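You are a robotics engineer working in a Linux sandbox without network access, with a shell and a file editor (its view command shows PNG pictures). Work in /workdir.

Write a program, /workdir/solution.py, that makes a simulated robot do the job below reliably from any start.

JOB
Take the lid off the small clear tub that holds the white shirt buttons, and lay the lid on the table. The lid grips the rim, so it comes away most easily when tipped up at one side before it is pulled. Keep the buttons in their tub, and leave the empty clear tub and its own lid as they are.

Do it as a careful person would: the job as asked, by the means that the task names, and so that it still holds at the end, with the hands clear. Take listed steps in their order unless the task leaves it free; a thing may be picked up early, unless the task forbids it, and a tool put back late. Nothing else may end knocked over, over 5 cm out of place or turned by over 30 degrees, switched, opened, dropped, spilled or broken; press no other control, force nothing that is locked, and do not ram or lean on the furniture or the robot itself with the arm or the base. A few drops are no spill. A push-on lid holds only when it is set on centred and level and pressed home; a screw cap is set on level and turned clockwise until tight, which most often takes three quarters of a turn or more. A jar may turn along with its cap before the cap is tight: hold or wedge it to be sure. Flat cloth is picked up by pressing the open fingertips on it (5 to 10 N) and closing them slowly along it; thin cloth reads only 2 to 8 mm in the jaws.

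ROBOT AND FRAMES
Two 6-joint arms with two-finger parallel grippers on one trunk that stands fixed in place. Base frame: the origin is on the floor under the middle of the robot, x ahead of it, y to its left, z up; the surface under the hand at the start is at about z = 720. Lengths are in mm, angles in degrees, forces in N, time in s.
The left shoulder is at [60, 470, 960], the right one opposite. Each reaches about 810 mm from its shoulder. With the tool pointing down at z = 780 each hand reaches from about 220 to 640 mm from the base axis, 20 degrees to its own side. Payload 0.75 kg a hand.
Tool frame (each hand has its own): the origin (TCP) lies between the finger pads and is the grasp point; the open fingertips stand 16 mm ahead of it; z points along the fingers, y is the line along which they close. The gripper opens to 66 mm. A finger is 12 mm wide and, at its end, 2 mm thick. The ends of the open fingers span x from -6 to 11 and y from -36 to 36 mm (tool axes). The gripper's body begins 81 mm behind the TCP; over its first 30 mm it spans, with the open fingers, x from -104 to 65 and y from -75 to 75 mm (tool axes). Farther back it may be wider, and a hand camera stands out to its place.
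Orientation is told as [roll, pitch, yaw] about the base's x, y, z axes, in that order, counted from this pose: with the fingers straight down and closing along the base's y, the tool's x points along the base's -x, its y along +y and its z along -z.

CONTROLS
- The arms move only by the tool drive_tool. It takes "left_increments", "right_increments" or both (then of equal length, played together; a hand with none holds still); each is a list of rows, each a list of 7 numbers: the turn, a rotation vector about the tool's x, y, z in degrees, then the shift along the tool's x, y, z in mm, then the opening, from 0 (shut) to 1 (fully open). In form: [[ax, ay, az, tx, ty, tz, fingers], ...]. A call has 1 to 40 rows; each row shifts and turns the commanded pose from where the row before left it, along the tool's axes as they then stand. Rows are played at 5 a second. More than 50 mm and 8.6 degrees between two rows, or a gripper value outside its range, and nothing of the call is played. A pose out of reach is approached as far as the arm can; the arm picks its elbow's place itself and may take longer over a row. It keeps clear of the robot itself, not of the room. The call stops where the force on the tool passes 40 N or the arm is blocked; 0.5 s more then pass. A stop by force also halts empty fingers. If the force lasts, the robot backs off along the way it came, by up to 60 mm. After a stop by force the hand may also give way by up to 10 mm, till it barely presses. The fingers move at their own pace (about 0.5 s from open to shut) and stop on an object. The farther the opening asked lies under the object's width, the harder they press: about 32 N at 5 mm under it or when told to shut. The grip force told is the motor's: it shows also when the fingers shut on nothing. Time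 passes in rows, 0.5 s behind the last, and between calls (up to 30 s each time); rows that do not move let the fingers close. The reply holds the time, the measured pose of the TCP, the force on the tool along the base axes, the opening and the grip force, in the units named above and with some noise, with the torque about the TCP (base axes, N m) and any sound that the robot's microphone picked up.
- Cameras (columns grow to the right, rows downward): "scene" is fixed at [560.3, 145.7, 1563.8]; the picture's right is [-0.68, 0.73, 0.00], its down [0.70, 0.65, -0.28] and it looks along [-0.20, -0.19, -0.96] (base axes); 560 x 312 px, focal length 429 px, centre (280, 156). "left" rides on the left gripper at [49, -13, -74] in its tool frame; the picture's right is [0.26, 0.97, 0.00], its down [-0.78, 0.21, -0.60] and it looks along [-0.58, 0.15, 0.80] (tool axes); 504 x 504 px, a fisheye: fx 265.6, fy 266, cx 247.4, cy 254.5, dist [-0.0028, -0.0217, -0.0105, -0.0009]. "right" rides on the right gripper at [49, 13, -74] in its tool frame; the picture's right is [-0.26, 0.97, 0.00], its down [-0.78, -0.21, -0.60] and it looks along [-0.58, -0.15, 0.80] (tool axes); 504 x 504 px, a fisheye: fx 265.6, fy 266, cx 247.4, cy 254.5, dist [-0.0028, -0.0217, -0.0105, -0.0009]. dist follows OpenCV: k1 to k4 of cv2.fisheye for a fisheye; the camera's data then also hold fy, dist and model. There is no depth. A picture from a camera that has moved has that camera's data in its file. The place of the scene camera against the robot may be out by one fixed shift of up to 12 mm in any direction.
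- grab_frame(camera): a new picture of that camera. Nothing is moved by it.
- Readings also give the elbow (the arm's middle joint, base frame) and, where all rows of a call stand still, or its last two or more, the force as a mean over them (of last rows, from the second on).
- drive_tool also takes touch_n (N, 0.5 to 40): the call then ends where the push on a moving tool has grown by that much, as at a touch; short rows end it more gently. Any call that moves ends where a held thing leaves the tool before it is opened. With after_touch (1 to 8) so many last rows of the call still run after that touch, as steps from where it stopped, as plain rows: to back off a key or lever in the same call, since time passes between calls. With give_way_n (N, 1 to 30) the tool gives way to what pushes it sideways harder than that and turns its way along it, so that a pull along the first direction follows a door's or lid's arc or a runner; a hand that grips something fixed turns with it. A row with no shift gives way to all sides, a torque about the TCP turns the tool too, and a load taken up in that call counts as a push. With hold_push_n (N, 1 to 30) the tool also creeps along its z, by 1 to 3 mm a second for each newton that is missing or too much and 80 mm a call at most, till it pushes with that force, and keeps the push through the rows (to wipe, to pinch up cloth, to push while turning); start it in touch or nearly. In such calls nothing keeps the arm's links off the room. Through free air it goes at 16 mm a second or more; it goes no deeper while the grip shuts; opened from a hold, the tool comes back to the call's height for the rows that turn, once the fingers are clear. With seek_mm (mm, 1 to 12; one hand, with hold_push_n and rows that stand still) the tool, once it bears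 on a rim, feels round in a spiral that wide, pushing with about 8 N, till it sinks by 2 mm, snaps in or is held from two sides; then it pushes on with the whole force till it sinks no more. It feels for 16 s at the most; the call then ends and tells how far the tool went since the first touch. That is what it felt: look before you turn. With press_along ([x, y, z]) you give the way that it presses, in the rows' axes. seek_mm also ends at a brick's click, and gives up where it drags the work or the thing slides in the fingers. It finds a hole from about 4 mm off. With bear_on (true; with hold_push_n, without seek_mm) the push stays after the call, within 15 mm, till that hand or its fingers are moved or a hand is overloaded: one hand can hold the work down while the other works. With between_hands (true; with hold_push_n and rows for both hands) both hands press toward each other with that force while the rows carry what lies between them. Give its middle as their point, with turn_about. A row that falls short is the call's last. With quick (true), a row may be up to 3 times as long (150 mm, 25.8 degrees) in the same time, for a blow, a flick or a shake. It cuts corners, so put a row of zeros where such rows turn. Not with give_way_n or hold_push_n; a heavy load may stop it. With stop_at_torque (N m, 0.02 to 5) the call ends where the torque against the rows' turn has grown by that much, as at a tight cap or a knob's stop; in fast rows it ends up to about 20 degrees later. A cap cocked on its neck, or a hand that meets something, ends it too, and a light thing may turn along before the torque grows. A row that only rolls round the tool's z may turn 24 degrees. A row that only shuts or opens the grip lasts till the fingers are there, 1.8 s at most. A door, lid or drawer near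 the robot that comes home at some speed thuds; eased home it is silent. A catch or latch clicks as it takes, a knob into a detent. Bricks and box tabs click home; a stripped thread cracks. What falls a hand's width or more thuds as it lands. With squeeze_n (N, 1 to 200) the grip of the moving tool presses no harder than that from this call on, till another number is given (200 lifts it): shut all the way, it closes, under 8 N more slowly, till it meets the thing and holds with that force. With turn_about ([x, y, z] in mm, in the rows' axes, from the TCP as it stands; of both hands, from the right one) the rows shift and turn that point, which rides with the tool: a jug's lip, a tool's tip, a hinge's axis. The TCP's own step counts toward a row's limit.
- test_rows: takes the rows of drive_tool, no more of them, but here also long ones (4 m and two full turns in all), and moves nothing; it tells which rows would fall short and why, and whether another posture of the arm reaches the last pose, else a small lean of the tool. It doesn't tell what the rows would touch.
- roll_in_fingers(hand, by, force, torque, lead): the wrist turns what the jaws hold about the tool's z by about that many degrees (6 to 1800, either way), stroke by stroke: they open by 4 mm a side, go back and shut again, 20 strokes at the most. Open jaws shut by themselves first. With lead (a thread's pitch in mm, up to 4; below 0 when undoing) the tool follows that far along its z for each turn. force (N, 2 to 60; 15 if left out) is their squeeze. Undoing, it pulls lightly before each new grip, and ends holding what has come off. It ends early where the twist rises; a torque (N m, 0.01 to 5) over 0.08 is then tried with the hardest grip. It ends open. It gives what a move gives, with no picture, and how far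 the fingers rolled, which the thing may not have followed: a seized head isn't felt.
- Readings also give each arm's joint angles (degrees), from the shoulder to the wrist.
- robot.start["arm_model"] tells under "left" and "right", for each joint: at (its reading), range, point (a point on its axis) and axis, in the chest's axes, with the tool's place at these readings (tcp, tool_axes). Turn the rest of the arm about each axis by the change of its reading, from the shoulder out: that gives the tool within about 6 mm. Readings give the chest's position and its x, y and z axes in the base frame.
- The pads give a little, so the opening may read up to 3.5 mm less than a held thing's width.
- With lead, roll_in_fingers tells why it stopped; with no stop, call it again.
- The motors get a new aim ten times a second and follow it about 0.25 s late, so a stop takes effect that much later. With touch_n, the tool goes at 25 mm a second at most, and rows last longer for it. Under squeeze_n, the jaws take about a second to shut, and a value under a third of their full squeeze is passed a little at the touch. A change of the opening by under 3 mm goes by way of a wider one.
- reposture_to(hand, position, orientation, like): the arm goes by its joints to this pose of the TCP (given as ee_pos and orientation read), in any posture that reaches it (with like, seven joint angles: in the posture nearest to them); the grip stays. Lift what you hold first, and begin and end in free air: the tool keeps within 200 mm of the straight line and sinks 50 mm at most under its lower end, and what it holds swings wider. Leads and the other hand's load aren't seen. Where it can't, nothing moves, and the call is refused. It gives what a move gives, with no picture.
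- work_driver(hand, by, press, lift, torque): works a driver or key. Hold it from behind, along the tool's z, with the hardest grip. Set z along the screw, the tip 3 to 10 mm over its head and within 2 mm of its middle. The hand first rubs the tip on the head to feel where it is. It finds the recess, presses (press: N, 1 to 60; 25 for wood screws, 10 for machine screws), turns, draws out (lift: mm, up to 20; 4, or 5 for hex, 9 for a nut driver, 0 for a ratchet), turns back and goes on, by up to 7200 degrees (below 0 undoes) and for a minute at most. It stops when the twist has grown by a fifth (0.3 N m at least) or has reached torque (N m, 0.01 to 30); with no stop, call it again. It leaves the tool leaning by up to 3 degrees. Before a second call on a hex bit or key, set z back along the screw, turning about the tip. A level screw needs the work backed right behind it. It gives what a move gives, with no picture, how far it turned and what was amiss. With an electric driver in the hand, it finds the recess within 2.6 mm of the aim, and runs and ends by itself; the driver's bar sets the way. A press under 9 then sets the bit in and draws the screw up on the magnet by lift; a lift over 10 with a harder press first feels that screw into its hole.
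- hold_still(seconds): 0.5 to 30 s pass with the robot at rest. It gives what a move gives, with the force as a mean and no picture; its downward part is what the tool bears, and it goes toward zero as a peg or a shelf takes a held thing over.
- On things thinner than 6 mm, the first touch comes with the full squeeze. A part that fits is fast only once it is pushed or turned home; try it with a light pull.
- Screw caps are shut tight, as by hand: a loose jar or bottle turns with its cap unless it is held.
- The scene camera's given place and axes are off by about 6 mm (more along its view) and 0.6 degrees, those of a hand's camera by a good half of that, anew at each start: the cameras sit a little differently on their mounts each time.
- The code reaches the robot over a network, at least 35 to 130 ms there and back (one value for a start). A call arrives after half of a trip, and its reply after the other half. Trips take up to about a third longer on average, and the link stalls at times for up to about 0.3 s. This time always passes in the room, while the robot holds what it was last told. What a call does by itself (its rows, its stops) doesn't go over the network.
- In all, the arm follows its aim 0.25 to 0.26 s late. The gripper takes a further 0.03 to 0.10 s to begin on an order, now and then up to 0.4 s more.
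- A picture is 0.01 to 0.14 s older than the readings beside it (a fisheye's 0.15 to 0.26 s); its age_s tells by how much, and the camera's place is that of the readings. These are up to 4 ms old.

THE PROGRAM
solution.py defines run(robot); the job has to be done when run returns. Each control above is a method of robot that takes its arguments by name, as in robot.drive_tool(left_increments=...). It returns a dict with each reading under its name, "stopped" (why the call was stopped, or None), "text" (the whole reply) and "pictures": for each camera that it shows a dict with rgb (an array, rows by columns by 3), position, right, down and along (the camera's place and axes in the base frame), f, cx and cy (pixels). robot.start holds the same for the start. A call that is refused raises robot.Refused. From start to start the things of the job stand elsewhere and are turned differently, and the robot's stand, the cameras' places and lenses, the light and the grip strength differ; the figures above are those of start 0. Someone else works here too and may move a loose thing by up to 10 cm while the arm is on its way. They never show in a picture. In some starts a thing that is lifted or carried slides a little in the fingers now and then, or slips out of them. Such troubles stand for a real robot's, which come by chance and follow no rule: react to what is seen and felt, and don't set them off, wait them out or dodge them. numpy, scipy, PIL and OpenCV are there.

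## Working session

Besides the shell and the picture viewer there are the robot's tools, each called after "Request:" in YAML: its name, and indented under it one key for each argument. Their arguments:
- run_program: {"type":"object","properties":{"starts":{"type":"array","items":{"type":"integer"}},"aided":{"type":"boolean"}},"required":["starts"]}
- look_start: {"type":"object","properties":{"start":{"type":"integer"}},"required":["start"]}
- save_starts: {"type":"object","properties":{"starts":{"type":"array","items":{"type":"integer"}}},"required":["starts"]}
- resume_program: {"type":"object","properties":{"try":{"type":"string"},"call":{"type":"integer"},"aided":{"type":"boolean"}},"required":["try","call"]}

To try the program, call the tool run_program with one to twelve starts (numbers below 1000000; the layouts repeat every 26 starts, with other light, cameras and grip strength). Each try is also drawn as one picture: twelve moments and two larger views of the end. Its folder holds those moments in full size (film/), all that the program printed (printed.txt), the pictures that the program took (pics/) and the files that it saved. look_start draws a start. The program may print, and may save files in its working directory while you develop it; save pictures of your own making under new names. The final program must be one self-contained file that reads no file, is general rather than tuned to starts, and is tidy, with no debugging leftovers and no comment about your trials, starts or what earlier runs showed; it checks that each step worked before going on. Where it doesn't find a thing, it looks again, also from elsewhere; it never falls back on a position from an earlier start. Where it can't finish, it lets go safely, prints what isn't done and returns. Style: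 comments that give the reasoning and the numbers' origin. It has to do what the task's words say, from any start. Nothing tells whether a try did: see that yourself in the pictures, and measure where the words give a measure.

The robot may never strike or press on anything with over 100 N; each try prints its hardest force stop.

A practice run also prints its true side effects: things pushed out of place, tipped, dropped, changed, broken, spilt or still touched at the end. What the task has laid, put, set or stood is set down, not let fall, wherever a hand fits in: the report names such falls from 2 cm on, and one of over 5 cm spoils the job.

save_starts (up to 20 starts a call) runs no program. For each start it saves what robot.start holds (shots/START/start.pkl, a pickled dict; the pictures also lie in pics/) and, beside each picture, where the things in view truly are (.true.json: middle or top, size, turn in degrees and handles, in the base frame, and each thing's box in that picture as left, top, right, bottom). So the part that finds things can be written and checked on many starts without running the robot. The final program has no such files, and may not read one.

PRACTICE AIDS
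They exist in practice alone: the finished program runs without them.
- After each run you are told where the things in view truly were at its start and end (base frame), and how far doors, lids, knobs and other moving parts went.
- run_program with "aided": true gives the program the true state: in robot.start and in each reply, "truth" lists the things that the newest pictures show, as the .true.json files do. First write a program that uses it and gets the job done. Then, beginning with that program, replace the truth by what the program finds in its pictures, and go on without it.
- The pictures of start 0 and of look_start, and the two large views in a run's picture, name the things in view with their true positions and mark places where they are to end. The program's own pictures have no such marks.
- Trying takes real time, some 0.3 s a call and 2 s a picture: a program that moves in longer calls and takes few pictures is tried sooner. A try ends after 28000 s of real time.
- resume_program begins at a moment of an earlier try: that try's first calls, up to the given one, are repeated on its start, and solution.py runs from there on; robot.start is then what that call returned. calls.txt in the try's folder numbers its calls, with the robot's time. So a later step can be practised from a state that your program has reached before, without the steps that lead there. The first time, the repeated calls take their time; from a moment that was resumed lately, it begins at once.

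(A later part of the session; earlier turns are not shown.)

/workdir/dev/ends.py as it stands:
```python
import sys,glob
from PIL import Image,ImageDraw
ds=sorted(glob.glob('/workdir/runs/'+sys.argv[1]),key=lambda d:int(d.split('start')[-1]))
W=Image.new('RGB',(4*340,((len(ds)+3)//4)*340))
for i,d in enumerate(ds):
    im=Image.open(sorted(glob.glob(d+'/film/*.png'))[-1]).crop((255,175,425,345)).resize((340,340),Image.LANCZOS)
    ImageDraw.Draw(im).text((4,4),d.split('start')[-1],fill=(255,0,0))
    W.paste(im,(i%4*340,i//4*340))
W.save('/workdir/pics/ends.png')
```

View /workdir/pics/ends.png

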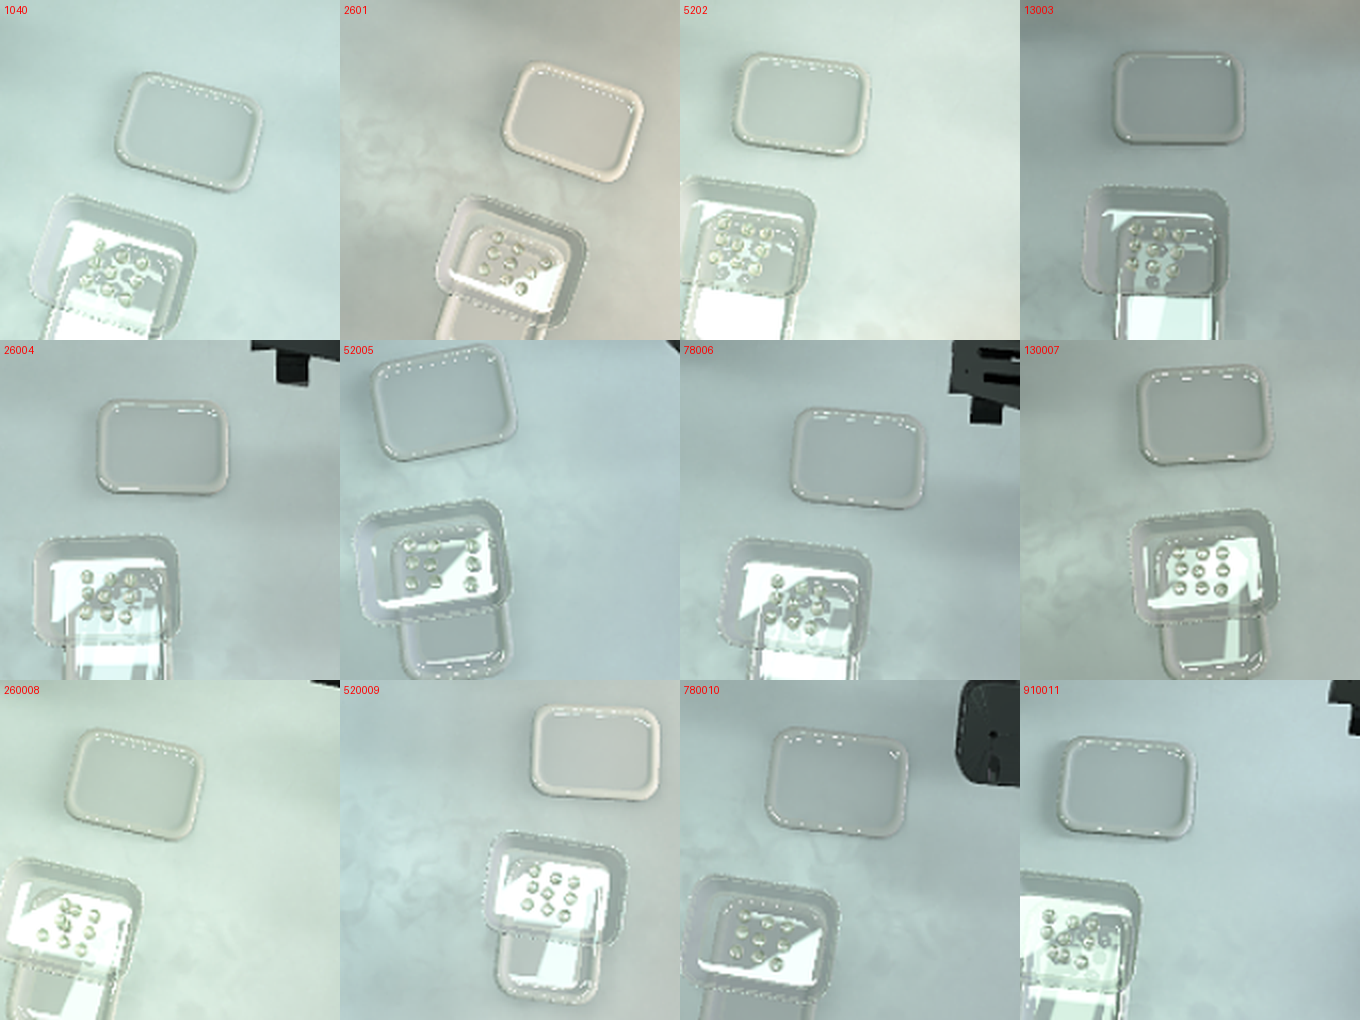

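Request:
run_program:
  starts: [1052,2613,5214,13015,26016,52017,78018,130019,260020,520021,780022,910023]
  aided: false

```text
start 1052: the program ran to its end; ended at 156 s after 85 calls; force stops 0; side effects: none; picture: runs/055_start1052/film.png
truly, at the start (base frame, mm): shirt button tub middle [560.0, 29.0, 782.0], turned 0.0 degrees; white table top [570.0, 115.0, 720.0], turned -90.0 degrees; 15 mm domed button middle [485.0, 361.0, 727.0], turned -26.0 degrees; 12.5 mm flower button middle [505.0, 353.0, 730.0], turned 52.0 degrees; 15 mm flower button middle [495.0, 360.0, 726.0], turned 81.0 degrees; 15 mm domed button middle [499.0, 363.0, 729.0], turned 84.0 degrees; 12.5 mm button middle [512.0, 355.0, 726.0], turned 176.0 degrees; 12.5 mm button middle [508.0, 365.0, 730.0], turned -53.0 degrees; 15 mm button middle [498.0, 374.0, 730.0], turned 48.0 degrees; 10 mm button middle [486.0, 380.0, 728.0], turned -159.0 degrees; 10 mm button middle [526.0, 355.0, 731.0], turned -140.0 degrees; 12.5 mm button middle [535.0, 353.0, 729.0], turned 42.0 degrees; 12.5 mm button middle [520.0, 366.0, 728.0], turned -97.0 degrees; 12.5 mm domed button middle [540.0, 355.0, 734.0], turned -161.0 degrees; 15 mm flower button middle [515.0, 376.0, 730.0], turned 102.0 degrees; 12.5 mm flower button middle [486.0, 392.0, 728.0], turned -63.0 degrees
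truly, at the end (base frame, mm): shirt button tub middle [560.0, 25.0, 782.0], turned 0.0 degrees; white table top [570.0, 115.0, 720.0], turned -90.0 degrees; 15 mm domed button middle [485.0, 361.0, 727.0], turned -26.0 degrees; 12.5 mm flower button middle [505.0, 353.0, 730.0], turned 52.0 degrees; 15 mm flower button middle [495.0, 360.0, 726.0], turned 81.0 degrees; 15 mm domed button middle [499.0, 363.0, 729.0], turned 84.0 degrees; shirt button tub lid middle [424.0, 60.0, 723.0], turned -3.0 degrees; 12.5 mm button middle [512.0, 355.0, 726.0], turned 176.0 degrees; 12.5 mm button middle [508.0, 365.0, 730.0], turned -53.0 degrees; 15 mm button middle [498.0, 374.0, 730.0], turned 48.0 degrees; 10 mm button middle [486.0, 380.0, 728.0], turned -159.0 degrees; 10 mm button middle [526.0, 355.0, 731.0], turned -140.0 degrees; 12.5 mm button middle [524.0, 357.0, 726.0], turned 144.0 degrees; 12.5 mm button middle [535.0, 353.0, 729.0], turned 42.0 degrees; 12.5 mm button middle [520.0, 366.0, 728.0], turned -97.0 degrees; 12.5 mm flower button middle [486.0, 392.0, 728.0], turned -63.0 degrees
Done: the lid lies on the table.

start 2613: the program ran to its end; ended at 157 s after 86 calls; force stops 0; side effects: none; picture: runs/055_start2613/film.png
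truly, at the start (base frame, mm): shirt button tub middle [560.0, 79.0, 782.0], turned 0.0 degrees; white table top [570.0, 165.0, 720.0], turned -90.0 degrees; shirt button tub lid middle [560.0, 79.0, 801.0], turned 0.0 degrees; sorting tub lid middle [590.0, 80.0, 758.0], turned -90.0 degrees; sorting tub middle [590.0, 80.0, 740.0], turned -90.0 degrees; 15 mm domed button middle [486.0, 411.0, 727.0], turned -26.0 degrees; 15 mm domed button middle [499.0, 412.0, 729.0], turned 84.0 degrees; 12.5 mm button middle [508.0, 415.0, 730.0], turned -54.0 degrees; 15 mm button middle [498.0, 424.0, 730.0], turned 48.0 degrees; 12.5 mm domed button middle [540.0, 405.0, 734.0], turned -161.0 degrees; 12.5 mm button middle [520.0, 416.0, 728.0], turned -97.0 degrees; 15 mm flower button middle [515.0, 426.0, 730.0], turned 102.0 degrees; 15 mm domed button middle [547.0, 408.0, 732.0], turned 43.0 degrees; 15 mm flower button middle [531.0, 423.0, 731.0], turned -61.0 degrees; 15 mm flower button middle [561.0, 402.0, 732.0], turned -62.0 degrees; 15 mm flower button middle [519.0, 437.0, 733.0], turned -81.0 degrees
truly, at the end (base frame, mm): shirt button tub middle [563.0, 72.0, 782.0], turned 1.0 degrees; white table top [570.0, 165.0, 720.0], turned -90.0 degrees; shirt button tub lid middle [421.0, 97.0, 723.0], turned 0.0 degrees; 11 mm shirt button middle [548.0, 55.0, 766.0], turned -3.0 degrees; 11 mm shirt button middle [551.0, 74.0, 766.0], turned -6.0 degrees; 11 mm shirt button middle [561.0, 56.0, 766.0], turned 75.0 degrees; 11 mm shirt button middle [551.0, 90.0, 766.0], turned -4.0 degrees; 11 mm shirt button middle [564.0, 69.0, 766.0], turned 59.0 degrees; 11 mm shirt button middle [576.0, 54.0, 766.0], turned 42.0 degrees; 11 mm shirt button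 middle [565.0, 89.0, 766.0], turned 51.0 degrees; 11 mm shirt button middle [577.0, 71.0, 766.0], turned 42.0 degrees; 11 mm shirt button middle [580.0, 86.0, 766.0], turned 83.0 degrees; sorting tub lid middle [590.0, 80.0, 758.0], turned -90.0 degrees; sorting tub middle [590.0, 80.0, 740.0], turned -90.0 degrees; 15 mm domed button middle [486.0, 411.0, 727.0], turned -26.0 degrees; 15 mm domed button middle [499.0, 412.0, 729.0], turned 84.0 degrees
Done: the lid lies on the table.

start 5214: the program ran to its end; ended at 159 s after 85 calls; force stops 0; side effects: none; picture: runs/055_start5214/film.png
truly, at the start (base frame, mm): shirt button tub middle [560.0, 79.0, 782.0], turned 0.0 degrees; white table top [570.0, 165.0, 720.0], turned -90.0 degrees; scale middle [405.0, -260.0, 729.0], turned -87.0 degrees; shirt button tub lid middle [560.0, 79.0, 801.0], turned 0.0 degrees; scale tare button middle [322.0, -319.0, 739.0], slid to -0.0 (shut 0.0, open 2.0); sorting tub lid middle [590.0, 80.0, 758.0], turned -90.0 degrees; sorting tub middle [590.0, 80.0, 740.0], turned -90.0 degrees; 15 mm domed button middle [486.0, 411.0, 727.0], turned -26.0 degrees; 15 mm domed button middle [499.0, 412.0, 729.0], turned 84.0 degrees; 15 mm button middle [498.0, 424.0, 730.0], turned 48.0 degrees; thread spool middle [255.0, -410.0, 741.0], turned -90.0 degrees; 12.5 mm domed button middle [540.0, 405.0, 734.0], turned -161.0 degrees; 15 mm flower button middle [515.0, 426.0, 730.0], turned 102.0 degrees; 15 mm domed button middle [547.0, 408.0, 732.0], turned 43.0 degrees; 15 mm flower button middle [531.0, 423.0, 731.0], turned -61.0 degrees; 15 mm flower button middle [561.0, 402.0, 732.0], turned -62.0 degrees
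truly, at the end (base frame, mm): shirt button tub middle [560.0, 73.0, 782.0], turned -1.0 degrees; white table top [570.0, 165.0, 720.0], turned -90.0 degrees; scale middle [405.0, -260.0, 729.0], turned -87.0 degrees; shirt button tub lid middle [427.0, 120.0, 723.0], turned -5.0 degrees; scale tare button middle [322.0, -319.0, 739.0], slid to -0.0 (shut 0.0, open 2.0); 11 mm shirt button middle [548.0, 91.0, 766.0], turned -6.0 degrees; 11 mm shirt button middle [547.0, 75.0, 766.0], turned -9.0 degrees; 11 mm shirt button middle [562.0, 90.0, 766.0], turned 49.0 degrees; 11 mm shirt button middle [561.0, 70.0, 766.0], turned 57.0 degrees; 11 mm shirt button middle [572.0, 54.0, 766.0], turned 41.0 degrees; 11 mm shirt button middle [577.0, 86.0, 766.0], turned 81.0 degrees; 11 mm shirt button middle [574.0, 71.0, 766.0], turned 40.0 degrees; sorting tub lid middle [590.0, 80.0, 758.0], turned -90.0 degrees; sorting tub middle [590.0, 80.0, 740.0], turned -90.0 degrees; 15 mm domed button middle [486.0, 411.0, 727.0], turned -26.0 degrees; thread spool middle [255.0, -410.0, 741.0], turned -90.0 degrees
truly, parts that move: scale tare button slides from 0 (shut) to 2 (open) mm: -0 at the start, -0 to -0 on the way, -0 at the end
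Done: the lid lies on the table.

start 13015: the program ran to its end; ended at 158 s after 82 calls; force stops 0; side effects: none; picture: runs/055_start13015/film.png
truly, at the start (base frame, mm): shirt button tub middle [560.0, 79.0, 782.0], turned 0.0 degrees; white table top [570.0, 165.0, 720.0], turned -90.0 degrees; scale middle [403.0, -260.0, 729.0], turned -87.0 degrees; shirt button tub lid middle [560.0, 79.0, 801.0], turned 0.0 degrees; scale tare button middle [320.0, -319.0, 739.0], slid to -0.0 (shut 0.0, open 2.0); 12.5 mm flower button middle [505.0, 403.0, 730.0], turned 52.0 degrees; 15 mm domed button middle [485.0, 411.0, 727.0], turned -26.0 degrees; 15 mm domed button middle [499.0, 413.0, 729.0], turned 84.0 degrees; 15 mm flower button middle [495.0, 410.0, 726.0], turned 81.0 degrees; 12.5 mm button middle [508.0, 415.0, 730.0], turned -53.0 degrees; 10 mm button middle [526.0, 405.0, 731.0], turned -140.0 degrees; 12.5 mm button middle [512.0, 405.0, 726.0], turned 176.0 degrees; 15 mm button middle [498.0, 424.0, 730.0], turned 48.0 degrees; 10 mm button middle [486.0, 430.0, 728.0], turned -159.0 degrees; 12.5 mm domed button middle [540.0, 405.0, 734.0], turned -161.0 degrees; 12.5 mm button middle [535.0, 403.0, 729.0], turned 42.0 degrees
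truly, at the end (base frame, mm): shirt button tub middle [562.0, 72.0, 782.0], turned -4.0 degrees; white table top [570.0, 165.0, 720.0], turned -90.0 degrees; scale middle [403.0, -260.0, 729.0], turned -87.0 degrees; scale tare button middle [320.0, -319.0, 739.0], slid to -0.0 (shut 0.0, open 2.0); shirt button tub lid middle [422.0, 92.0, 723.0], turned -8.0 degrees; 12.5 mm flower button middle [505.0, 403.0, 730.0], turned 52.0 degrees; 15 mm domed button middle [485.0, 411.0, 727.0], turned -26.0 degrees; 11 mm shirt button middle [546.0, 57.0, 766.0], turned -5.0 degrees; 15 mm domed button middle [499.0, 413.0, 729.0], turned 84.0 degrees; 15 mm flower button middle [495.0, 410.0, 726.0], turned 81.0 degrees; 11 mm shirt button middle [550.0, 90.0, 766.0], turned -8.0 degrees; 12.5 mm button middle [508.0, 415.0, 730.0], turned -53.0 degrees; 10 mm button middle [526.0, 405.0, 731.0], turned -140.0 degrees; 12.5 mm button middle [512.0, 405.0, 726.0], turned 176.0 degrees; 15 mm button middle [498.0, 424.0, 730.0], turned 48.0 degrees; 10 mm button middle [486.0, 430.0, 728.0], turned -159.0 degrees
truly, parts that move: scale tare button slides from 0 (shut) to 2 (open) mm: -0 at the start, -0 to -0 on the way, -0 at the end
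Done: the lid lies on the table.

start 26016: the program ran to its end; ended at 158 s after 85 calls; force stops 0; side effects: none; picture: runs/055_start26016/film.png
truly, at the start (base frame, mm): shirt button tub middle [560.0, 79.0, 782.0], turned 0.0 degrees; white table top [570.0, 165.0, 720.0], turned -90.0 degrees; shirt button tub lid middle [560.0, 79.0, 801.0], turned 0.0 degrees; scale tare button middle [487.0, -283.0, 739.0], slid to -0.0 (shut 0.0, open 2.0); 11 mm shirt button middle [560.0, 77.0, 766.0], turned 58.0 degrees; scale middle [570.0, -223.0, 729.0], turned -87.0 degrees; sorting tub lid middle [590.0, 80.0, 758.0], turned -90.0 degrees; thread spool middle [420.0, -373.0, 741.0], turned -90.0 degrees; 12.5 mm flower button middle [506.0, 403.0, 730.0], turned 52.0 degrees; 15 mm domed button middle [486.0, 411.0, 727.0], turned -26.0 degrees; 15 mm flower button middle [496.0, 410.0, 726.0], turned 81.0 degrees; 15 mm domed button middle [499.0, 412.0, 729.0], turned 84.0 degrees; sorting tub middle [590.0, 80.0, 740.0], turned -90.0 degrees; 12.5 mm button middle [512.0, 404.0, 726.0], turned 176.0 degrees; 10 mm button middle [526.0, 405.0, 731.0], turned -140.0 degrees; 12.5 mm button middle [508.0, 415.0, 730.0], turned -54.0 degrees
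truly, at the end (base frame, mm): shirt button tub middle [561.0, 71.0, 782.0], turned 1.0 degrees; white table top [570.0, 165.0, 720.0], turned -90.0 degrees; shirt button tub lid middle [421.0, 87.0, 723.0], turned 4.0 degrees; scale tare button middle [487.0, -283.0, 739.0], slid to -0.0 (shut 0.0, open 2.0); 11 mm shirt button middle [549.0, 88.0, 766.0], turned -4.0 degrees; 11 mm shirt button middle [549.0, 73.0, 766.0], turned -6.0 degrees; 11 mm shirt button middle [563.0, 88.0, 766.0], turned 51.0 degrees; 11 mm shirt button middle [546.0, 54.0, 766.0], turned -3.0 degrees; 11 mm shirt button middle [562.0, 69.0, 766.0], turned 59.0 degrees; scale middle [570.0, -223.0, 729.0], turned -87.0 degrees; 11 mm shirt button middle [578.0, 85.0, 766.0], turned 83.0 degrees; 11 mm shirt button middle [559.0, 55.0, 766.0], turned 76.0 degrees; 11 mm shirt button middle [575.0, 71.0, 766.0], turned 42.0 degrees; thread spool middle [420.0, -373.0, 741.0], turned -90.0 degrees; sorting tub lid middle [590.0, 80.0, 758.0], turned -90.0 degrees; 11 mm shirt button middle [574.0, 53.0, 766.0], turned 42.0 degrees
truly, parts that move: scale tare button slides from 0 (shut) to 2 (open) mm: -0 at the start, -0 to -0 on the way, -0 at the end
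Done: the lid lies on the table.

start 52017: the program ran to its end; ended at 157 s after 83 calls; force stops 0; side effects: none; picture: runs/055_start52017/film.png
truly, at the start (base frame, mm): shirt button tub middle [560.0, 79.0, 782.0], turned 0.0 degrees; white table top [570.0, 165.0, 720.0], turned -90.0 degrees; shirt button tub lid middle [560.0, 79.0, 801.0], turned 0.0 degrees; 15 mm domed button middle [485.0, 411.0, 727.0], turned -26.0 degrees; 12.5 mm flower button middle [505.0, 403.0, 730.0], turned 52.0 degrees; 15 mm domed button middle [499.0, 413.0, 729.0], turned 84.0 degrees; 12.5 mm button middle [508.0, 415.0, 730.0], turned -53.0 degrees; 15 mm button middle [498.0, 424.0, 730.0], turned 48.0 degrees; 10 mm button middle [486.0, 430.0, 728.0], turned -159.0 degrees; 11 mm shirt button middle [560.0, 77.0, 766.0], turned 58.0 degrees; 12.5 mm domed button middle [540.0, 405.0, 734.0], turned -161.0 degrees; 12.5 mm button middle [520.0, 416.0, 728.0], turned -97.0 degrees; 15 mm flower button middle [515.0, 426.0, 730.0], turned 102.0 degrees; 12.5 mm flower button middle [486.0, 442.0, 728.0], turned -63.0 degrees; scale middle [412.0, -260.0, 729.0], turned -87.0 degrees; 15 mm domed button middle [547.0, 408.0, 732.0], turned 43.0 degrees
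truly, at the end (base frame, mm): shirt button tub middle [560.0, 73.0, 782.0], turned -2.0 degrees; white table top [570.0, 165.0, 720.0], turned -90.0 degrees; shirt button tub lid middle [427.0, 108.0, 723.0], turned 0.0 degrees; 11 mm shirt button middle [548.0, 92.0, 766.0], turned -7.0 degrees; 15 mm domed button middle [485.0, 411.0, 727.0], turned -26.0 degrees; 12.5 mm flower button middle [505.0, 403.0, 730.0], turned 52.0 degrees; 15 mm domed button middle [499.0, 413.0, 729.0], turned 84.0 degrees; 11 mm shirt button middle [562.0, 91.0, 766.0], turned 48.0 degrees; 12.5 mm button middle [508.0, 415.0, 730.0], turned -53.0 degrees; 11 mm shirt button middle [547.0, 77.0, 766.0], turned -9.0 degrees; 15 mm button middle [498.0, 424.0, 730.0], turned 48.0 degrees; 10 mm button middle [526.0, 405.0, 731.0], turned -140.0 degrees; 10 mm button middle [486.0, 430.0, 728.0], turned -159.0 degrees; 12.5 mm domed button middle [540.0, 405.0, 734.0], turned -161.0 degrees; 12.5 mm button middle [535.0, 403.0, 729.0], turned 42.0 degrees; 12.5 mm button middle [520.0, 416.0, 728.0], turned -97.0 degrees
truly, parts that move: scale tare button slides from 0 (shut) to 2 (open) mm: -0 at the start, -0 to -0 on the way, -0 at the end
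Done: the lid lies on the table.

start 78018: the program ran to its end; ended at 165 s after 84 calls; force stops 0; side effects: none; picture: runs/055_start78018/film.png
truly, at the start (base frame, mm): shirt button tub middle [560.0, 29.0, 782.0], turned 0.0 degrees; white table top [570.0, 115.0, 720.0], turned -90.0 degrees; shirt button tub lid middle [560.0, 29.0, 801.0], turned 0.0 degrees; 11 mm shirt button middle [548.0, 48.0, 766.0], turned -6.0 degrees; 11 mm shirt button middle [547.0, 33.0, 766.0], turned -8.0 degrees; 11 mm shirt button middle [562.0, 47.0, 766.0], turned 50.0 degrees; 11 mm shirt button middle [544.0, 14.0, 766.0], turned -4.0 degrees; 11 mm shirt button middle [560.0, 27.0, 766.0], turned 58.0 degrees; 11 mm shirt button middle [576.0, 44.0, 766.0], turned 82.0 degrees; 11 mm shirt button middle [557.0, 14.0, 766.0], turned 74.0 degrees; 11 mm shirt button middle [573.0, 29.0, 766.0], turned 41.0 degrees; 11 mm shirt button middle [572.0, 11.0, 766.0], turned 41.0 degrees; sorting tub lid middle [590.0, 30.0, 758.0], turned -90.0 degrees; sorting tub middle [590.0, 30.0, 740.0], turned -90.0 degrees; 12.5 mm flower button middle [505.0, 353.0, 730.0], turned 52.0 degrees; 15 mm domed button middle [485.0, 361.0, 727.0], turned -26.0 degrees
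truly, at the end (base frame, mm): shirt button tub middle [561.0, 22.0, 782.0], turned 0.0 degrees; white table top [570.0, 115.0, 720.0], turned -90.0 degrees; shirt button tub lid middle [422.0, 39.0, 723.0], turned -1.0 degrees; 11 mm shirt button middle [550.0, 40.0, 766.0], turned -6.0 degrees; 11 mm shirt button middle [549.0, 24.0, 766.0], turned -8.0 degrees; 11 mm shirt button middle [563.0, 39.0, 766.0], turned 50.0 degrees; 11 mm shirt button middle [546.0, 5.0, 766.0], turned -5.0 degrees; 11 mm shirt button middle [562.0, 19.0, 766.0], turned 58.0 degrees; 11 mm shirt button middle [578.0, 35.0, 766.0], turned 81.0 degrees; 11 mm shirt button middle [558.0, 5.0, 766.0], turned 74.0 degrees; 11 mm shirt button middle [575.0, 21.0, 766.0], turned 41.0 degrees; 11 mm shirt button middle [573.0, 3.0, 766.0], turned 41.0 degrees; sorting tub lid middle [590.0, 30.0, 758.0], turned -90.0 degrees; sorting tub middle [590.0, 30.0, 740.0], turned -90.0 degrees; 15 mm domed button middle [485.0, 361.0, 727.0], turned -26.0 degrees; 12.5 mm flower button middle [505.0, 353.0, 730.0], turned 52.0 degrees
Done: the lid lies on the table.

start 130019: the program ran to its end; ended at 162 s after 83 calls; force stops 0; side effects: none; picture: runs/055_start130019/film.png
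truly, at the start (base frame, mm): shirt button tub middle [560.0, 29.0, 782.0], turned 0.0 degrees; white table top [570.0, 115.0, 720.0], turned -90.0 degrees; shirt button tub lid middle [560.0, 29.0, 801.0], turned 0.0 degrees; sorting tub lid middle [590.0, 30.0, 758.0], turned -90.0 degrees; sorting tub middle [590.0, 30.0, 740.0], turned -90.0 degrees; scale middle [653.0, -310.0, 729.0], turned -87.0 degrees; thread spool middle [503.0, -460.0, 741.0], turned -90.0 degrees; 15 mm button middle [498.0, 374.0, 730.0], turned 48.0 degrees; 12.5 mm button middle [524.0, 357.0, 726.0], turned 144.0 degrees; 12.5 mm button middle [535.0, 353.0, 729.0], turned 42.0 degrees; 12.5 mm domed button middle [540.0, 355.0, 734.0], turned -161.0 degrees; 15 mm flower button middle [515.0, 376.0, 730.0], turned 102.0 degrees; 12.5 mm flower button middle [535.0, 353.0, 726.0], turned 172.0 degrees; 15 mm flower button middle [531.0, 373.0, 731.0], turned -61.0 degrees; 15 mm domed button middle [547.0, 358.0, 732.0], turned 43.0 degrees; 15 mm flower button middle [519.0, 387.0, 733.0], turned -81.0 degrees
truly, at the end (base frame, mm): shirt button tub middle [560.0, 21.0, 782.0], turned -3.0 degrees; white table top [570.0, 115.0, 720.0], turned -90.0 degrees; 11 mm shirt button middle [545.0, 5.0, 766.0], turned -7.0 degrees; 11 mm shirt button middle [558.0, 5.0, 766.0], turned 72.0 degrees; 11 mm shirt button middle [548.0, 24.0, 766.0], turned -10.0 degrees; 11 mm shirt button middle [573.0, 1.0, 766.0], turned 38.0 degrees; 11 mm shirt button middle [562.0, 18.0, 766.0], turned 55.0 degrees; shirt button tub lid middle [424.0, 49.0, 723.0], turned -3.0 degrees; 11 mm shirt button middle [550.0, 39.0, 766.0], turned -8.0 degrees; 11 mm shirt button middle [575.0,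 19.0, 766.0], turned 38.0 degrees; 11 mm shirt button middle [564.0, 38.0, 766.0], turned 48.0 degrees; 11 mm shirt button middle [578.0, 34.0, 766.0], turned 79.0 degrees; sorting tub lid middle [590.0, 30.0, 758.0], turned -90.0 degrees; sorting tub middle [590.0, 30.0, 740.0], turned -90.0 degrees; scale middle [653.0, -310.0, 729.0], turned -87.0 degrees; thread spool middle [503.0, -460.0, 741.0], turned -90.0 degrees
Done: the lid lies on the table.

start 260020: the program ran to its end; ended at 161 s after 85 calls; force stops 0; side effects: none; picture: runs/055_start260020/film.png
truly, at the start (base frame, mm): shirt button tub middle [560.0, 29.0, 782.0], turned 0.0 degrees; white table top [570.0, 115.0, 720.0], turned -90.0 degrees; shirt button tub lid middle [560.0, 29.0, 801.0], turned 0.0 degrees; 11 mm shirt button middle [572.0, 11.0, 766.0], turned 41.0 degrees; scale middle [489.0, -310.0, 729.0], turned -87.0 degrees; sorting tub lid middle [590.0, 30.0, 758.0], turned -90.0 degrees; scale tare button middle [406.0, -369.0, 739.0], slid to -0.0 (shut 0.0, open 2.0); sorting tub middle [590.0, 30.0, 740.0], turned -90.0 degrees; thread spool middle [339.0, -460.0, 741.0], turned -90.0 degrees; 15 mm domed button middle [485.0, 361.0, 727.0], turned -26.0 degrees; 12.5 mm flower button middle [505.0, 353.0, 730.0], turned 52.0 degrees; 15 mm flower button middle [495.0, 360.0, 726.0], turned 81.0 degrees; 15 mm domed button middle [499.0, 363.0, 729.0], turned 84.0 degrees; 12.5 mm button middle [512.0, 355.0, 726.0], turned 176.0 degrees; 12.5 mm button middle [508.0, 365.0, 730.0], turned -53.0 degrees; 15 mm button middle [498.0, 374.0, 730.0], turned 48.0 degrees
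truly, at the end (base frame, mm): shirt button tub middle [561.0, 30.0, 782.0], turned -1.0 degrees; white table top [570.0, 115.0, 720.0], turned -90.0 degrees; 11 mm shirt button middle [545.0, 17.0, 766.0], turned -5.0 degrees; shirt button tub lid middle [421.0, 45.0, 723.0], turned 1.0 degrees; 11 mm shirt button middle [558.0, 17.0, 766.0], turned 74.0 degrees; 11 mm shirt button middle [548.0, 37.0, 766.0], turned -8.0 degrees; 11 mm shirt button middle [573.0, 14.0, 766.0], turned 41.0 degrees; 11 mm shirt button middle [561.0, 31.0, 766.0], turned 57.0 degrees; 11 mm shirt button middle [549.0, 54.0, 766.0], turned -6.0 degrees; scale middle [489.0, -310.0, 729.0], turned -87.0 degrees; 11 mm shirt button middle [574.0, 32.0, 766.0], turned 40.0 degrees; 11 mm shirt button middle [563.0, 50.0, 766.0], turned 49.0 degrees; 11 mm shirt button middle [577.0, 49.0, 766.0], turned 81.0 degrees; sorting tub lid middle [590.0, 30.0, 758.0], turned -90.0 degrees; scale tare button middle [406.0, -369.0, 739.0], slid to -0.0 (shut 0.0, open 2.0); sorting tub middle [590.0, 30.0, 740.0], turned -90.0 degrees
truly, parts that move: scale tare button slides from 0 (shut) to 2 (open) mm: -0 at the start, -0 to -0 on the way, -0 at the end
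Done: the lid lies on the table.

start 520021: the program ran to its end; ended at 167 s after 82 calls; force stops 0; side effects: none; picture: runs/055_start520021/film.png
truly, at the start (base frame, mm): shirt button tub middle [560.0, 79.0, 782.0], turned 0.0 degrees; white table top [570.0, 165.0, 720.0], turned -90.0 degrees; 15 mm domed button middle [486.0, 411.0, 727.0], turned -26.0 degrees; 15 mm domed button middle [499.0, 412.0, 729.0], turned 84.0 degrees; 15 mm button middle [498.0, 424.0, 730.0], turned 48.0 degrees; 12.5 mm domed button middle [540.0, 405.0, 734.0], turned -161.0 degrees; 15 mm flower button middle [515.0, 426.0, 730.0], turned 102.0 degrees; 15 mm flower button middle [531.0, 423.0, 731.0], turned -61.0 degrees; mixed button tub middle [543.0, 433.0, 745.0], turned -93.0 degrees; 15 mm flower button middle [519.0, 437.0, 733.0], turned -81.0 degrees; shirt button tub lid middle [560.0, 79.0, 801.0], turned 0.0 degrees; 12.5 mm domed button middle [504.0, 446.0, 730.0], turned 135.0 degrees; 12.5 mm domed button middle [493.0, 452.0, 727.0], turned 167.0 degrees; 15 mm flower button middle [501.0, 466.0, 733.0], turned -57.0 degrees; 12.5 mm button middle [510.0, 457.0, 729.0], turned -85.0 degrees; 11 mm shirt button middle [548.0, 98.0, 766.0], turned -6.0 degrees
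truly, at the end (base frame, mm): shirt button tub middle [563.0, 75.0, 782.0], turned 0.0 degrees; white table top [570.0, 165.0, 720.0], turned -90.0 degrees; 10 mm button middle [486.0, 430.0, 728.0], turned -159.0 degrees; 12.5 mm flower button middle [486.0, 442.0, 728.0], turned -63.0 degrees; mixed button tub middle [543.0, 433.0, 745.0], turned -93.0 degrees; 11 mm shirt button middle [551.0, 93.0, 766.0], turned -5.0 degrees; mixed button tub lid middle [547.0, 437.0, 723.0], turned -93.0 degrees; 11 mm shirt button middle [565.0, 92.0, 766.0], turned 50.0 degrees; shirt button tub lid middle [424.0, 96.0, 723.0], turned 2.0 degrees; 11 mm shirt button middle [550.0, 78.0, 766.0], turned -7.0 degrees; 11 mm shirt button middle [580.0, 89.0, 766.0], turned 82.0 degrees; 11 mm shirt button middle [564.0, 73.0, 766.0], turned 58.0 degrees; scale tare button middle [487.0, -201.0, 739.0], slid to -0.0 (shut 0.0, open 2.0); 11 mm shirt button middle [547.0, 59.0, 766.0], turned -4.0 degrees; 11 mm shirt button middle [577.0, 74.0, 766.0], turned 41.0 degrees; 11 mm shirt button middle [560.0, 59.0, 766.0], turned 74.0 degrees
truly, parts that move: scale tare button slides from 0 (shut) to 2 (open) mm: -0 at the start, -0 to -0 on the way, -0 at the end
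Done: the lid lies on the table.

start 780022: the program ran to its end; ended at 162 s after 82 calls; force stops 0; side effects: none; picture: runs/055_start780022/film.png
truly, at the start (base frame, mm): shirt button tub middle [560.0, 29.0, 782.0], turned 0.0 degrees; white table top [570.0, 115.0, 720.0], turned -90.0 degrees; shirt button tub lid middle [560.0, 29.0, 801.0], turned 0.0 degrees; 11 mm shirt button middle [572.0, 11.0, 766.0], turned 41.0 degrees; 11 mm shirt button middle [560.0, 27.0, 766.0], turned 58.0 degrees; 11 mm shirt button middle [576.0, 44.0, 766.0], turned 82.0 degrees; 15 mm domed button middle [486.0, 361.0, 727.0], turned -26.0 degrees; 12.5 mm flower button middle [506.0, 353.0, 730.0], turned 52.0 degrees; sorting tub lid middle [590.0, 30.0, 758.0], turned -90.0 degrees; 15 mm flower button middle [496.0, 360.0, 726.0], turned 81.0 degrees; 15 mm domed button middle [499.0, 362.0, 729.0], turned 84.0 degrees; scale middle [390.0, -310.0, 729.0], turned -87.0 degrees; 12.5 mm button middle [512.0, 354.0, 726.0], turned 176.0 degrees; 12.5 mm button middle [508.0, 365.0, 730.0], turned -54.0 degrees; 15 mm button middle [498.0, 374.0, 730.0], turned 48.0 degrees; 10 mm button middle [526.0, 355.0, 731.0], turned -140.0 degrees
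truly, at the end (base frame, mm): shirt button tub middle [561.0, 22.0, 782.0], turned -2.0 degrees; white table top [570.0, 115.0, 720.0], turned -90.0 degrees; shirt button tub lid middle [427.0, 45.0, 723.0], turned -4.0 degrees; 11 mm shirt button middle [549.0, 21.0, 766.0], turned -11.0 degrees; 11 mm shirt button middle [573.0, 0.0, 766.0], turned 41.0 degrees; 11 mm shirt button middle [563.0, 16.0, 766.0], turned 56.0 degrees; 11 mm shirt button middle [550.0, 36.0, 766.0], turned -7.0 degrees; 11 mm shirt button middle [575.0, 18.0, 766.0], turned 40.0 degrees; 11 mm shirt button middle [564.0, 35.0, 766.0], turned 49.0 degrees; 11 mm shirt button middle [578.0, 31.0, 766.0], turned 80.0 degrees; 15 mm domed button middle [486.0, 361.0, 727.0], turned -26.0 degrees; 12.5 mm flower button middle [506.0, 353.0, 730.0], turned 52.0 degrees; scale middle [390.0, -310.0, 729.0], turned -87.0 degrees; 15 mm flower button middle [496.0, 360.0, 726.0], turned 81.0 degrees; 15 mm domed button middle [499.0, 362.0, 729.0], turned 84.0 degrees; sorting tub lid middle [590.0, 29.0, 758.0], turned -90.0 degrees
Done: the lid lies on the table.

start 910023: the program ran to its end; ended at 157 s after 83 calls; force stops 0; side effects: none; picture: runs/055_start910023/film.png
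truly, at the start (base frame, mm): shirt button tub middle [560.0, 79.0, 782.0], turned 0.0 degrees; white table top [570.0, 165.0, 720.0], turned -90.0 degrees; 15 mm domed button middle [485.0, 411.0, 727.0], turned -26.0 degrees; 15 mm domed button middle [499.0, 413.0, 729.0], turned 84.0 degrees; 12.5 mm button middle [508.0, 415.0, 730.0], turned -53.0 degrees; 15 mm button middle [498.0, 424.0, 730.0], turned 48.0 degrees; 12.5 mm domed button middle [540.0, 405.0, 734.0], turned -161.0 degrees; 10 mm button middle [486.0, 430.0, 728.0], turned -159.0 degrees; 12.5 mm button middle [520.0, 416.0, 728.0], turned -97.0 degrees; 15 mm flower button middle [515.0, 426.0, 730.0], turned 102.0 degrees; 12.5 mm flower button middle [535.0, 403.0, 726.0], turned 172.0 degrees; 15 mm domed button middle [547.0, 408.0, 732.0], turned 43.0 degrees; 12.5 mm flower button middle [486.0, 442.0, 728.0], turned -63.0 degrees; mixed button tub middle [543.0, 433.0, 745.0], turned -93.0 degrees; 15 mm flower button middle [561.0, 402.0, 732.0], turned -62.0 degrees; 12.5 mm flower button middle [495.0, 440.0, 726.0], turned 36.0 degrees
truly, at the end (base frame, mm): shirt button tub middle [564.0, 73.0, 782.0], turned 0.0 degrees; white table top [570.0, 165.0, 720.0], turned -90.0 degrees; 15 mm domed button middle [485.0, 411.0, 727.0], turned -26.0 degrees; 15 mm domed button middle [499.0, 413.0, 729.0], turned 84.0 degrees; 15 mm button middle [498.0, 424.0, 730.0], turned 48.0 degrees; 10 mm button middle [486.0, 430.0, 728.0], turned -159.0 degrees; 12.5 mm button middle [494.0, 427.0, 726.0], turned -141.0 degrees; 12.5 mm flower button middle [486.0, 442.0, 728.0], turned -63.0 degrees; mixed button tub middle [543.0, 433.0, 745.0], turned -93.0 degrees; 12.5 mm domed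 button middle [493.0, 452.0, 727.0], turned 167.0 degrees; scale middle [389.0, -260.0, 729.0], turned -87.0 degrees; 11 mm shirt button middle [549.0, 56.0, 766.0], turned -4.0 degrees; mixed button tub lid middle [547.0, 437.0, 723.0], turned -93.0 degrees; 11 mm shirt button middle [562.0, 57.0, 766.0], turned 74.0 degrees; 11 mm shirt button middle [552.0, 75.0, 766.0], turned -8.0 degrees; 11 mm shirt button middle [577.0, 55.0, 766.0], turned 41.0 degrees
Done: the lid lies on the table.
```

```bash
cd /workdir && sed -i 's/(255,175,425,345)/(235,170,435,370)/' dev/ends.py && python3 dev/ends.py '055_*'; cat runs/05[45]_*/printed.txt | sort | uniq -c; cmp solution.py runs/055_start910023/solution.py && echo same; cp solution.py dev/solution_final_24of24.py
```

```text
     24 Done: the lid lies on the table.
same
```

View /workdir/pics/ends.png

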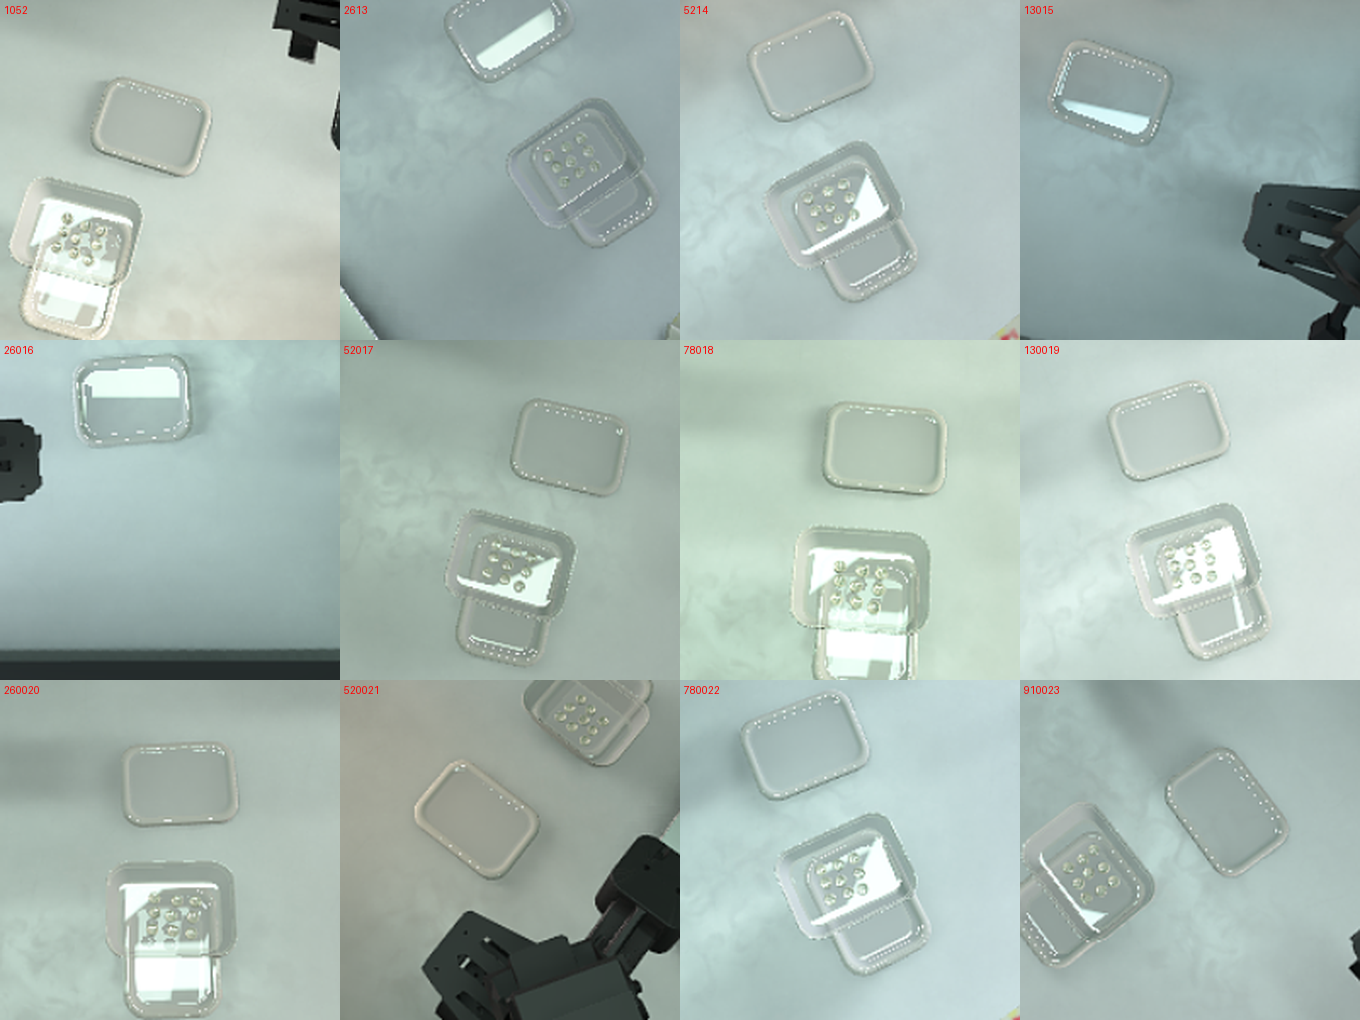

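Request:
run_program:
  starts: [39024,390025]
  aided: false

```text
start 39024: the program ran to its end; ended at 153 s after 86 calls; force stops 0; side effects: none; picture: runs/056_start39024/film.png
truly, at the start (base frame, mm): shirt button tub middle [560.0, 79.0, 782.0], turned 0.0 degrees; white table top [570.0, 165.0, 720.0], turned -90.0 degrees; scale middle [392.0, -260.0, 729.0], turned -87.0 degrees; scale tare button middle [309.0, -319.0, 739.0], slid to -0.0 (shut 0.0, open 2.0); shirt button tub lid middle [560.0, 79.0, 801.0], turned 0.0 degrees; sorting tub lid middle [590.0, 80.0, 758.0], turned -90.0 degrees; sorting tub middle [590.0, 80.0, 740.0], turned -90.0 degrees; 15 mm domed button middle [485.0, 411.0, 727.0], turned -26.0 degrees; 15 mm domed button middle [499.0, 413.0, 729.0], turned 84.0 degrees; 12.5 mm button middle [512.0, 405.0, 726.0], turned 176.0 degrees; thread spool middle [242.0, -410.0, 741.0], turned -90.0 degrees; 10 mm button middle [526.0, 405.0, 731.0], turned -140.0 degrees; 12.5 mm button middle [524.0, 407.0, 726.0], turned 144.0 degrees; 12.5 mm button middle [535.0, 403.0, 729.0], turned 42.0 degrees; 12.5 mm domed button middle [540.0, 405.0, 734.0], turned -161.0 degrees; 12.5 mm flower button middle [535.0, 403.0, 726.0], turned 172.0 degrees
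truly, at the end (base frame, mm): shirt button tub middle [563.0, 73.0, 782.0], turned 0.0 degrees; white table top [570.0, 165.0, 720.0], turned -90.0 degrees; scale middle [392.0, -260.0, 729.0], turned -87.0 degrees; scale tare button middle [309.0, -319.0, 739.0], slid to -0.0 (shut 0.0, open 2.0); 11 mm shirt button middle [548.0, 56.0, 766.0], turned -4.0 degrees; shirt button tub lid middle [422.0, 96.0, 723.0], turned 0.0 degrees; 11 mm shirt button middle [561.0, 57.0, 766.0], turned 75.0 degrees; 11 mm shirt button middle [551.0, 75.0, 766.0], turned -7.0 degrees; 11 mm shirt button middle [576.0, 54.0, 766.0], turned 41.0 degrees; 11 mm shirt button middle [564.0, 70.0, 766.0], turned 58.0 degrees; 11 mm shirt button middle [551.0, 90.0, 766.0], turned -5.0 degrees; 11 mm shirt button middle [577.0, 72.0, 766.0], turned 41.0 degrees; 11 mm shirt button middle [565.0, 89.0, 766.0], turned 50.0 degrees; 11 mm shirt button middle [580.0, 86.0, 766.0], turned 82.0 degrees; sorting tub lid middle [590.0, 80.0, 758.0], turned -90.0 degrees; sorting tub middle [590.0, 80.0, 740.0], turned -90.0 degrees
truly, parts that move: scale tare button slides from 0 (shut) to 2 (open) mm: -0 at the start, -0 to -0 on the way, -0 at the end
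Done: the lid lies on the table.

start 390025: the program ran to its end; ended at 153 s after 83 calls; force stops 0; side effects: none; picture: runs/056_start390025/film.png
truly, at the start (base frame, mm): shirt button tub middle [560.0, 79.0, 782.0], turned 0.0 degrees; white table top [570.0, 165.0, 720.0], turned -90.0 degrees; shirt button tub lid middle [560.0, 79.0, 801.0], turned 0.0 degrees; 11 mm shirt button middle [560.0, 77.0, 766.0], turned 58.0 degrees; sorting tub lid middle [590.0, 80.0, 758.0], turned -90.0 degrees; sorting tub middle [590.0, 80.0, 740.0], turned -90.0 degrees; scale middle [570.0, -298.0, 729.0], turned -87.0 degrees; 12.5 mm flower button middle [506.0, 403.0, 730.0], turned 52.0 degrees; scale tare button middle [487.0, -358.0, 739.0], slid to -0.0 (shut 0.0, open 2.0); 15 mm domed button middle [486.0, 411.0, 727.0], turned -26.0 degrees; 15 mm domed button middle [499.0, 412.0, 729.0], turned 84.0 degrees; 15 mm flower button middle [496.0, 410.0, 726.0], turned 81.0 degrees; 12.5 mm button middle [512.0, 404.0, 726.0], turned 176.0 degrees; 12.5 mm button middle [508.0, 415.0, 730.0], turned -54.0 degrees; 10 mm button middle [526.0, 405.0, 731.0], turned -140.0 degrees; 15 mm button middle [498.0, 424.0, 730.0], turned 48.0 degrees
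truly, at the end (base frame, mm): shirt button tub middle [559.0, 71.0, 782.0], turned -2.0 degrees; white table top [570.0, 165.0, 720.0], turned -90.0 degrees; 11 mm shirt button middle [542.0, 56.0, 766.0], turned -5.0 degrees; 11 mm shirt button middle [555.0, 56.0, 766.0], turned 73.0 degrees; 11 mm shirt button middle [546.0, 75.0, 766.0], turned -9.0 degrees; 11 mm shirt button middle [570.0, 53.0, 766.0], turned 40.0 degrees; 11 mm shirt button middle [559.0, 69.0, 766.0], turned 57.0 degrees; shirt button tub lid middle [422.0, 100.0, 723.0], turned -2.0 degrees; 11 mm shirt button middle [547.0, 90.0, 766.0], turned -7.0 degrees; 11 mm shirt button middle [572.0, 71.0, 766.0], turned 40.0 degrees; 11 mm shirt button middle [561.0, 89.0, 766.0], turned 49.0 degrees; 11 mm shirt button middle [575.0, 85.0, 766.0], turned 81.0 degrees; sorting tub lid middle [590.0, 80.0, 758.0], turned -90.0 degrees; scale middle [570.0, -298.0, 729.0], turned -87.0 degrees; sorting tub middle [590.0, 80.0, 740.0], turned -90.0 degrees; scale tare button middle [487.0, -358.0, 739.0], slid to -0.0 (shut 0.0, open 2.0)
truly, parts that move: scale tare button slides from 0 (shut) to 2 (open) mm: -0 at the start, -0 to -0 on the way, -0 at the end
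Done: the lid lies on the table.
```

```bash
cd /workdir && cmp solution.py runs/056_start390025/solution.py && echo "solution.py is the tested file"; grep -c -i -E "dbg|truth|open\(" solution.py
```

```text
solution.py is the tested file
0
```

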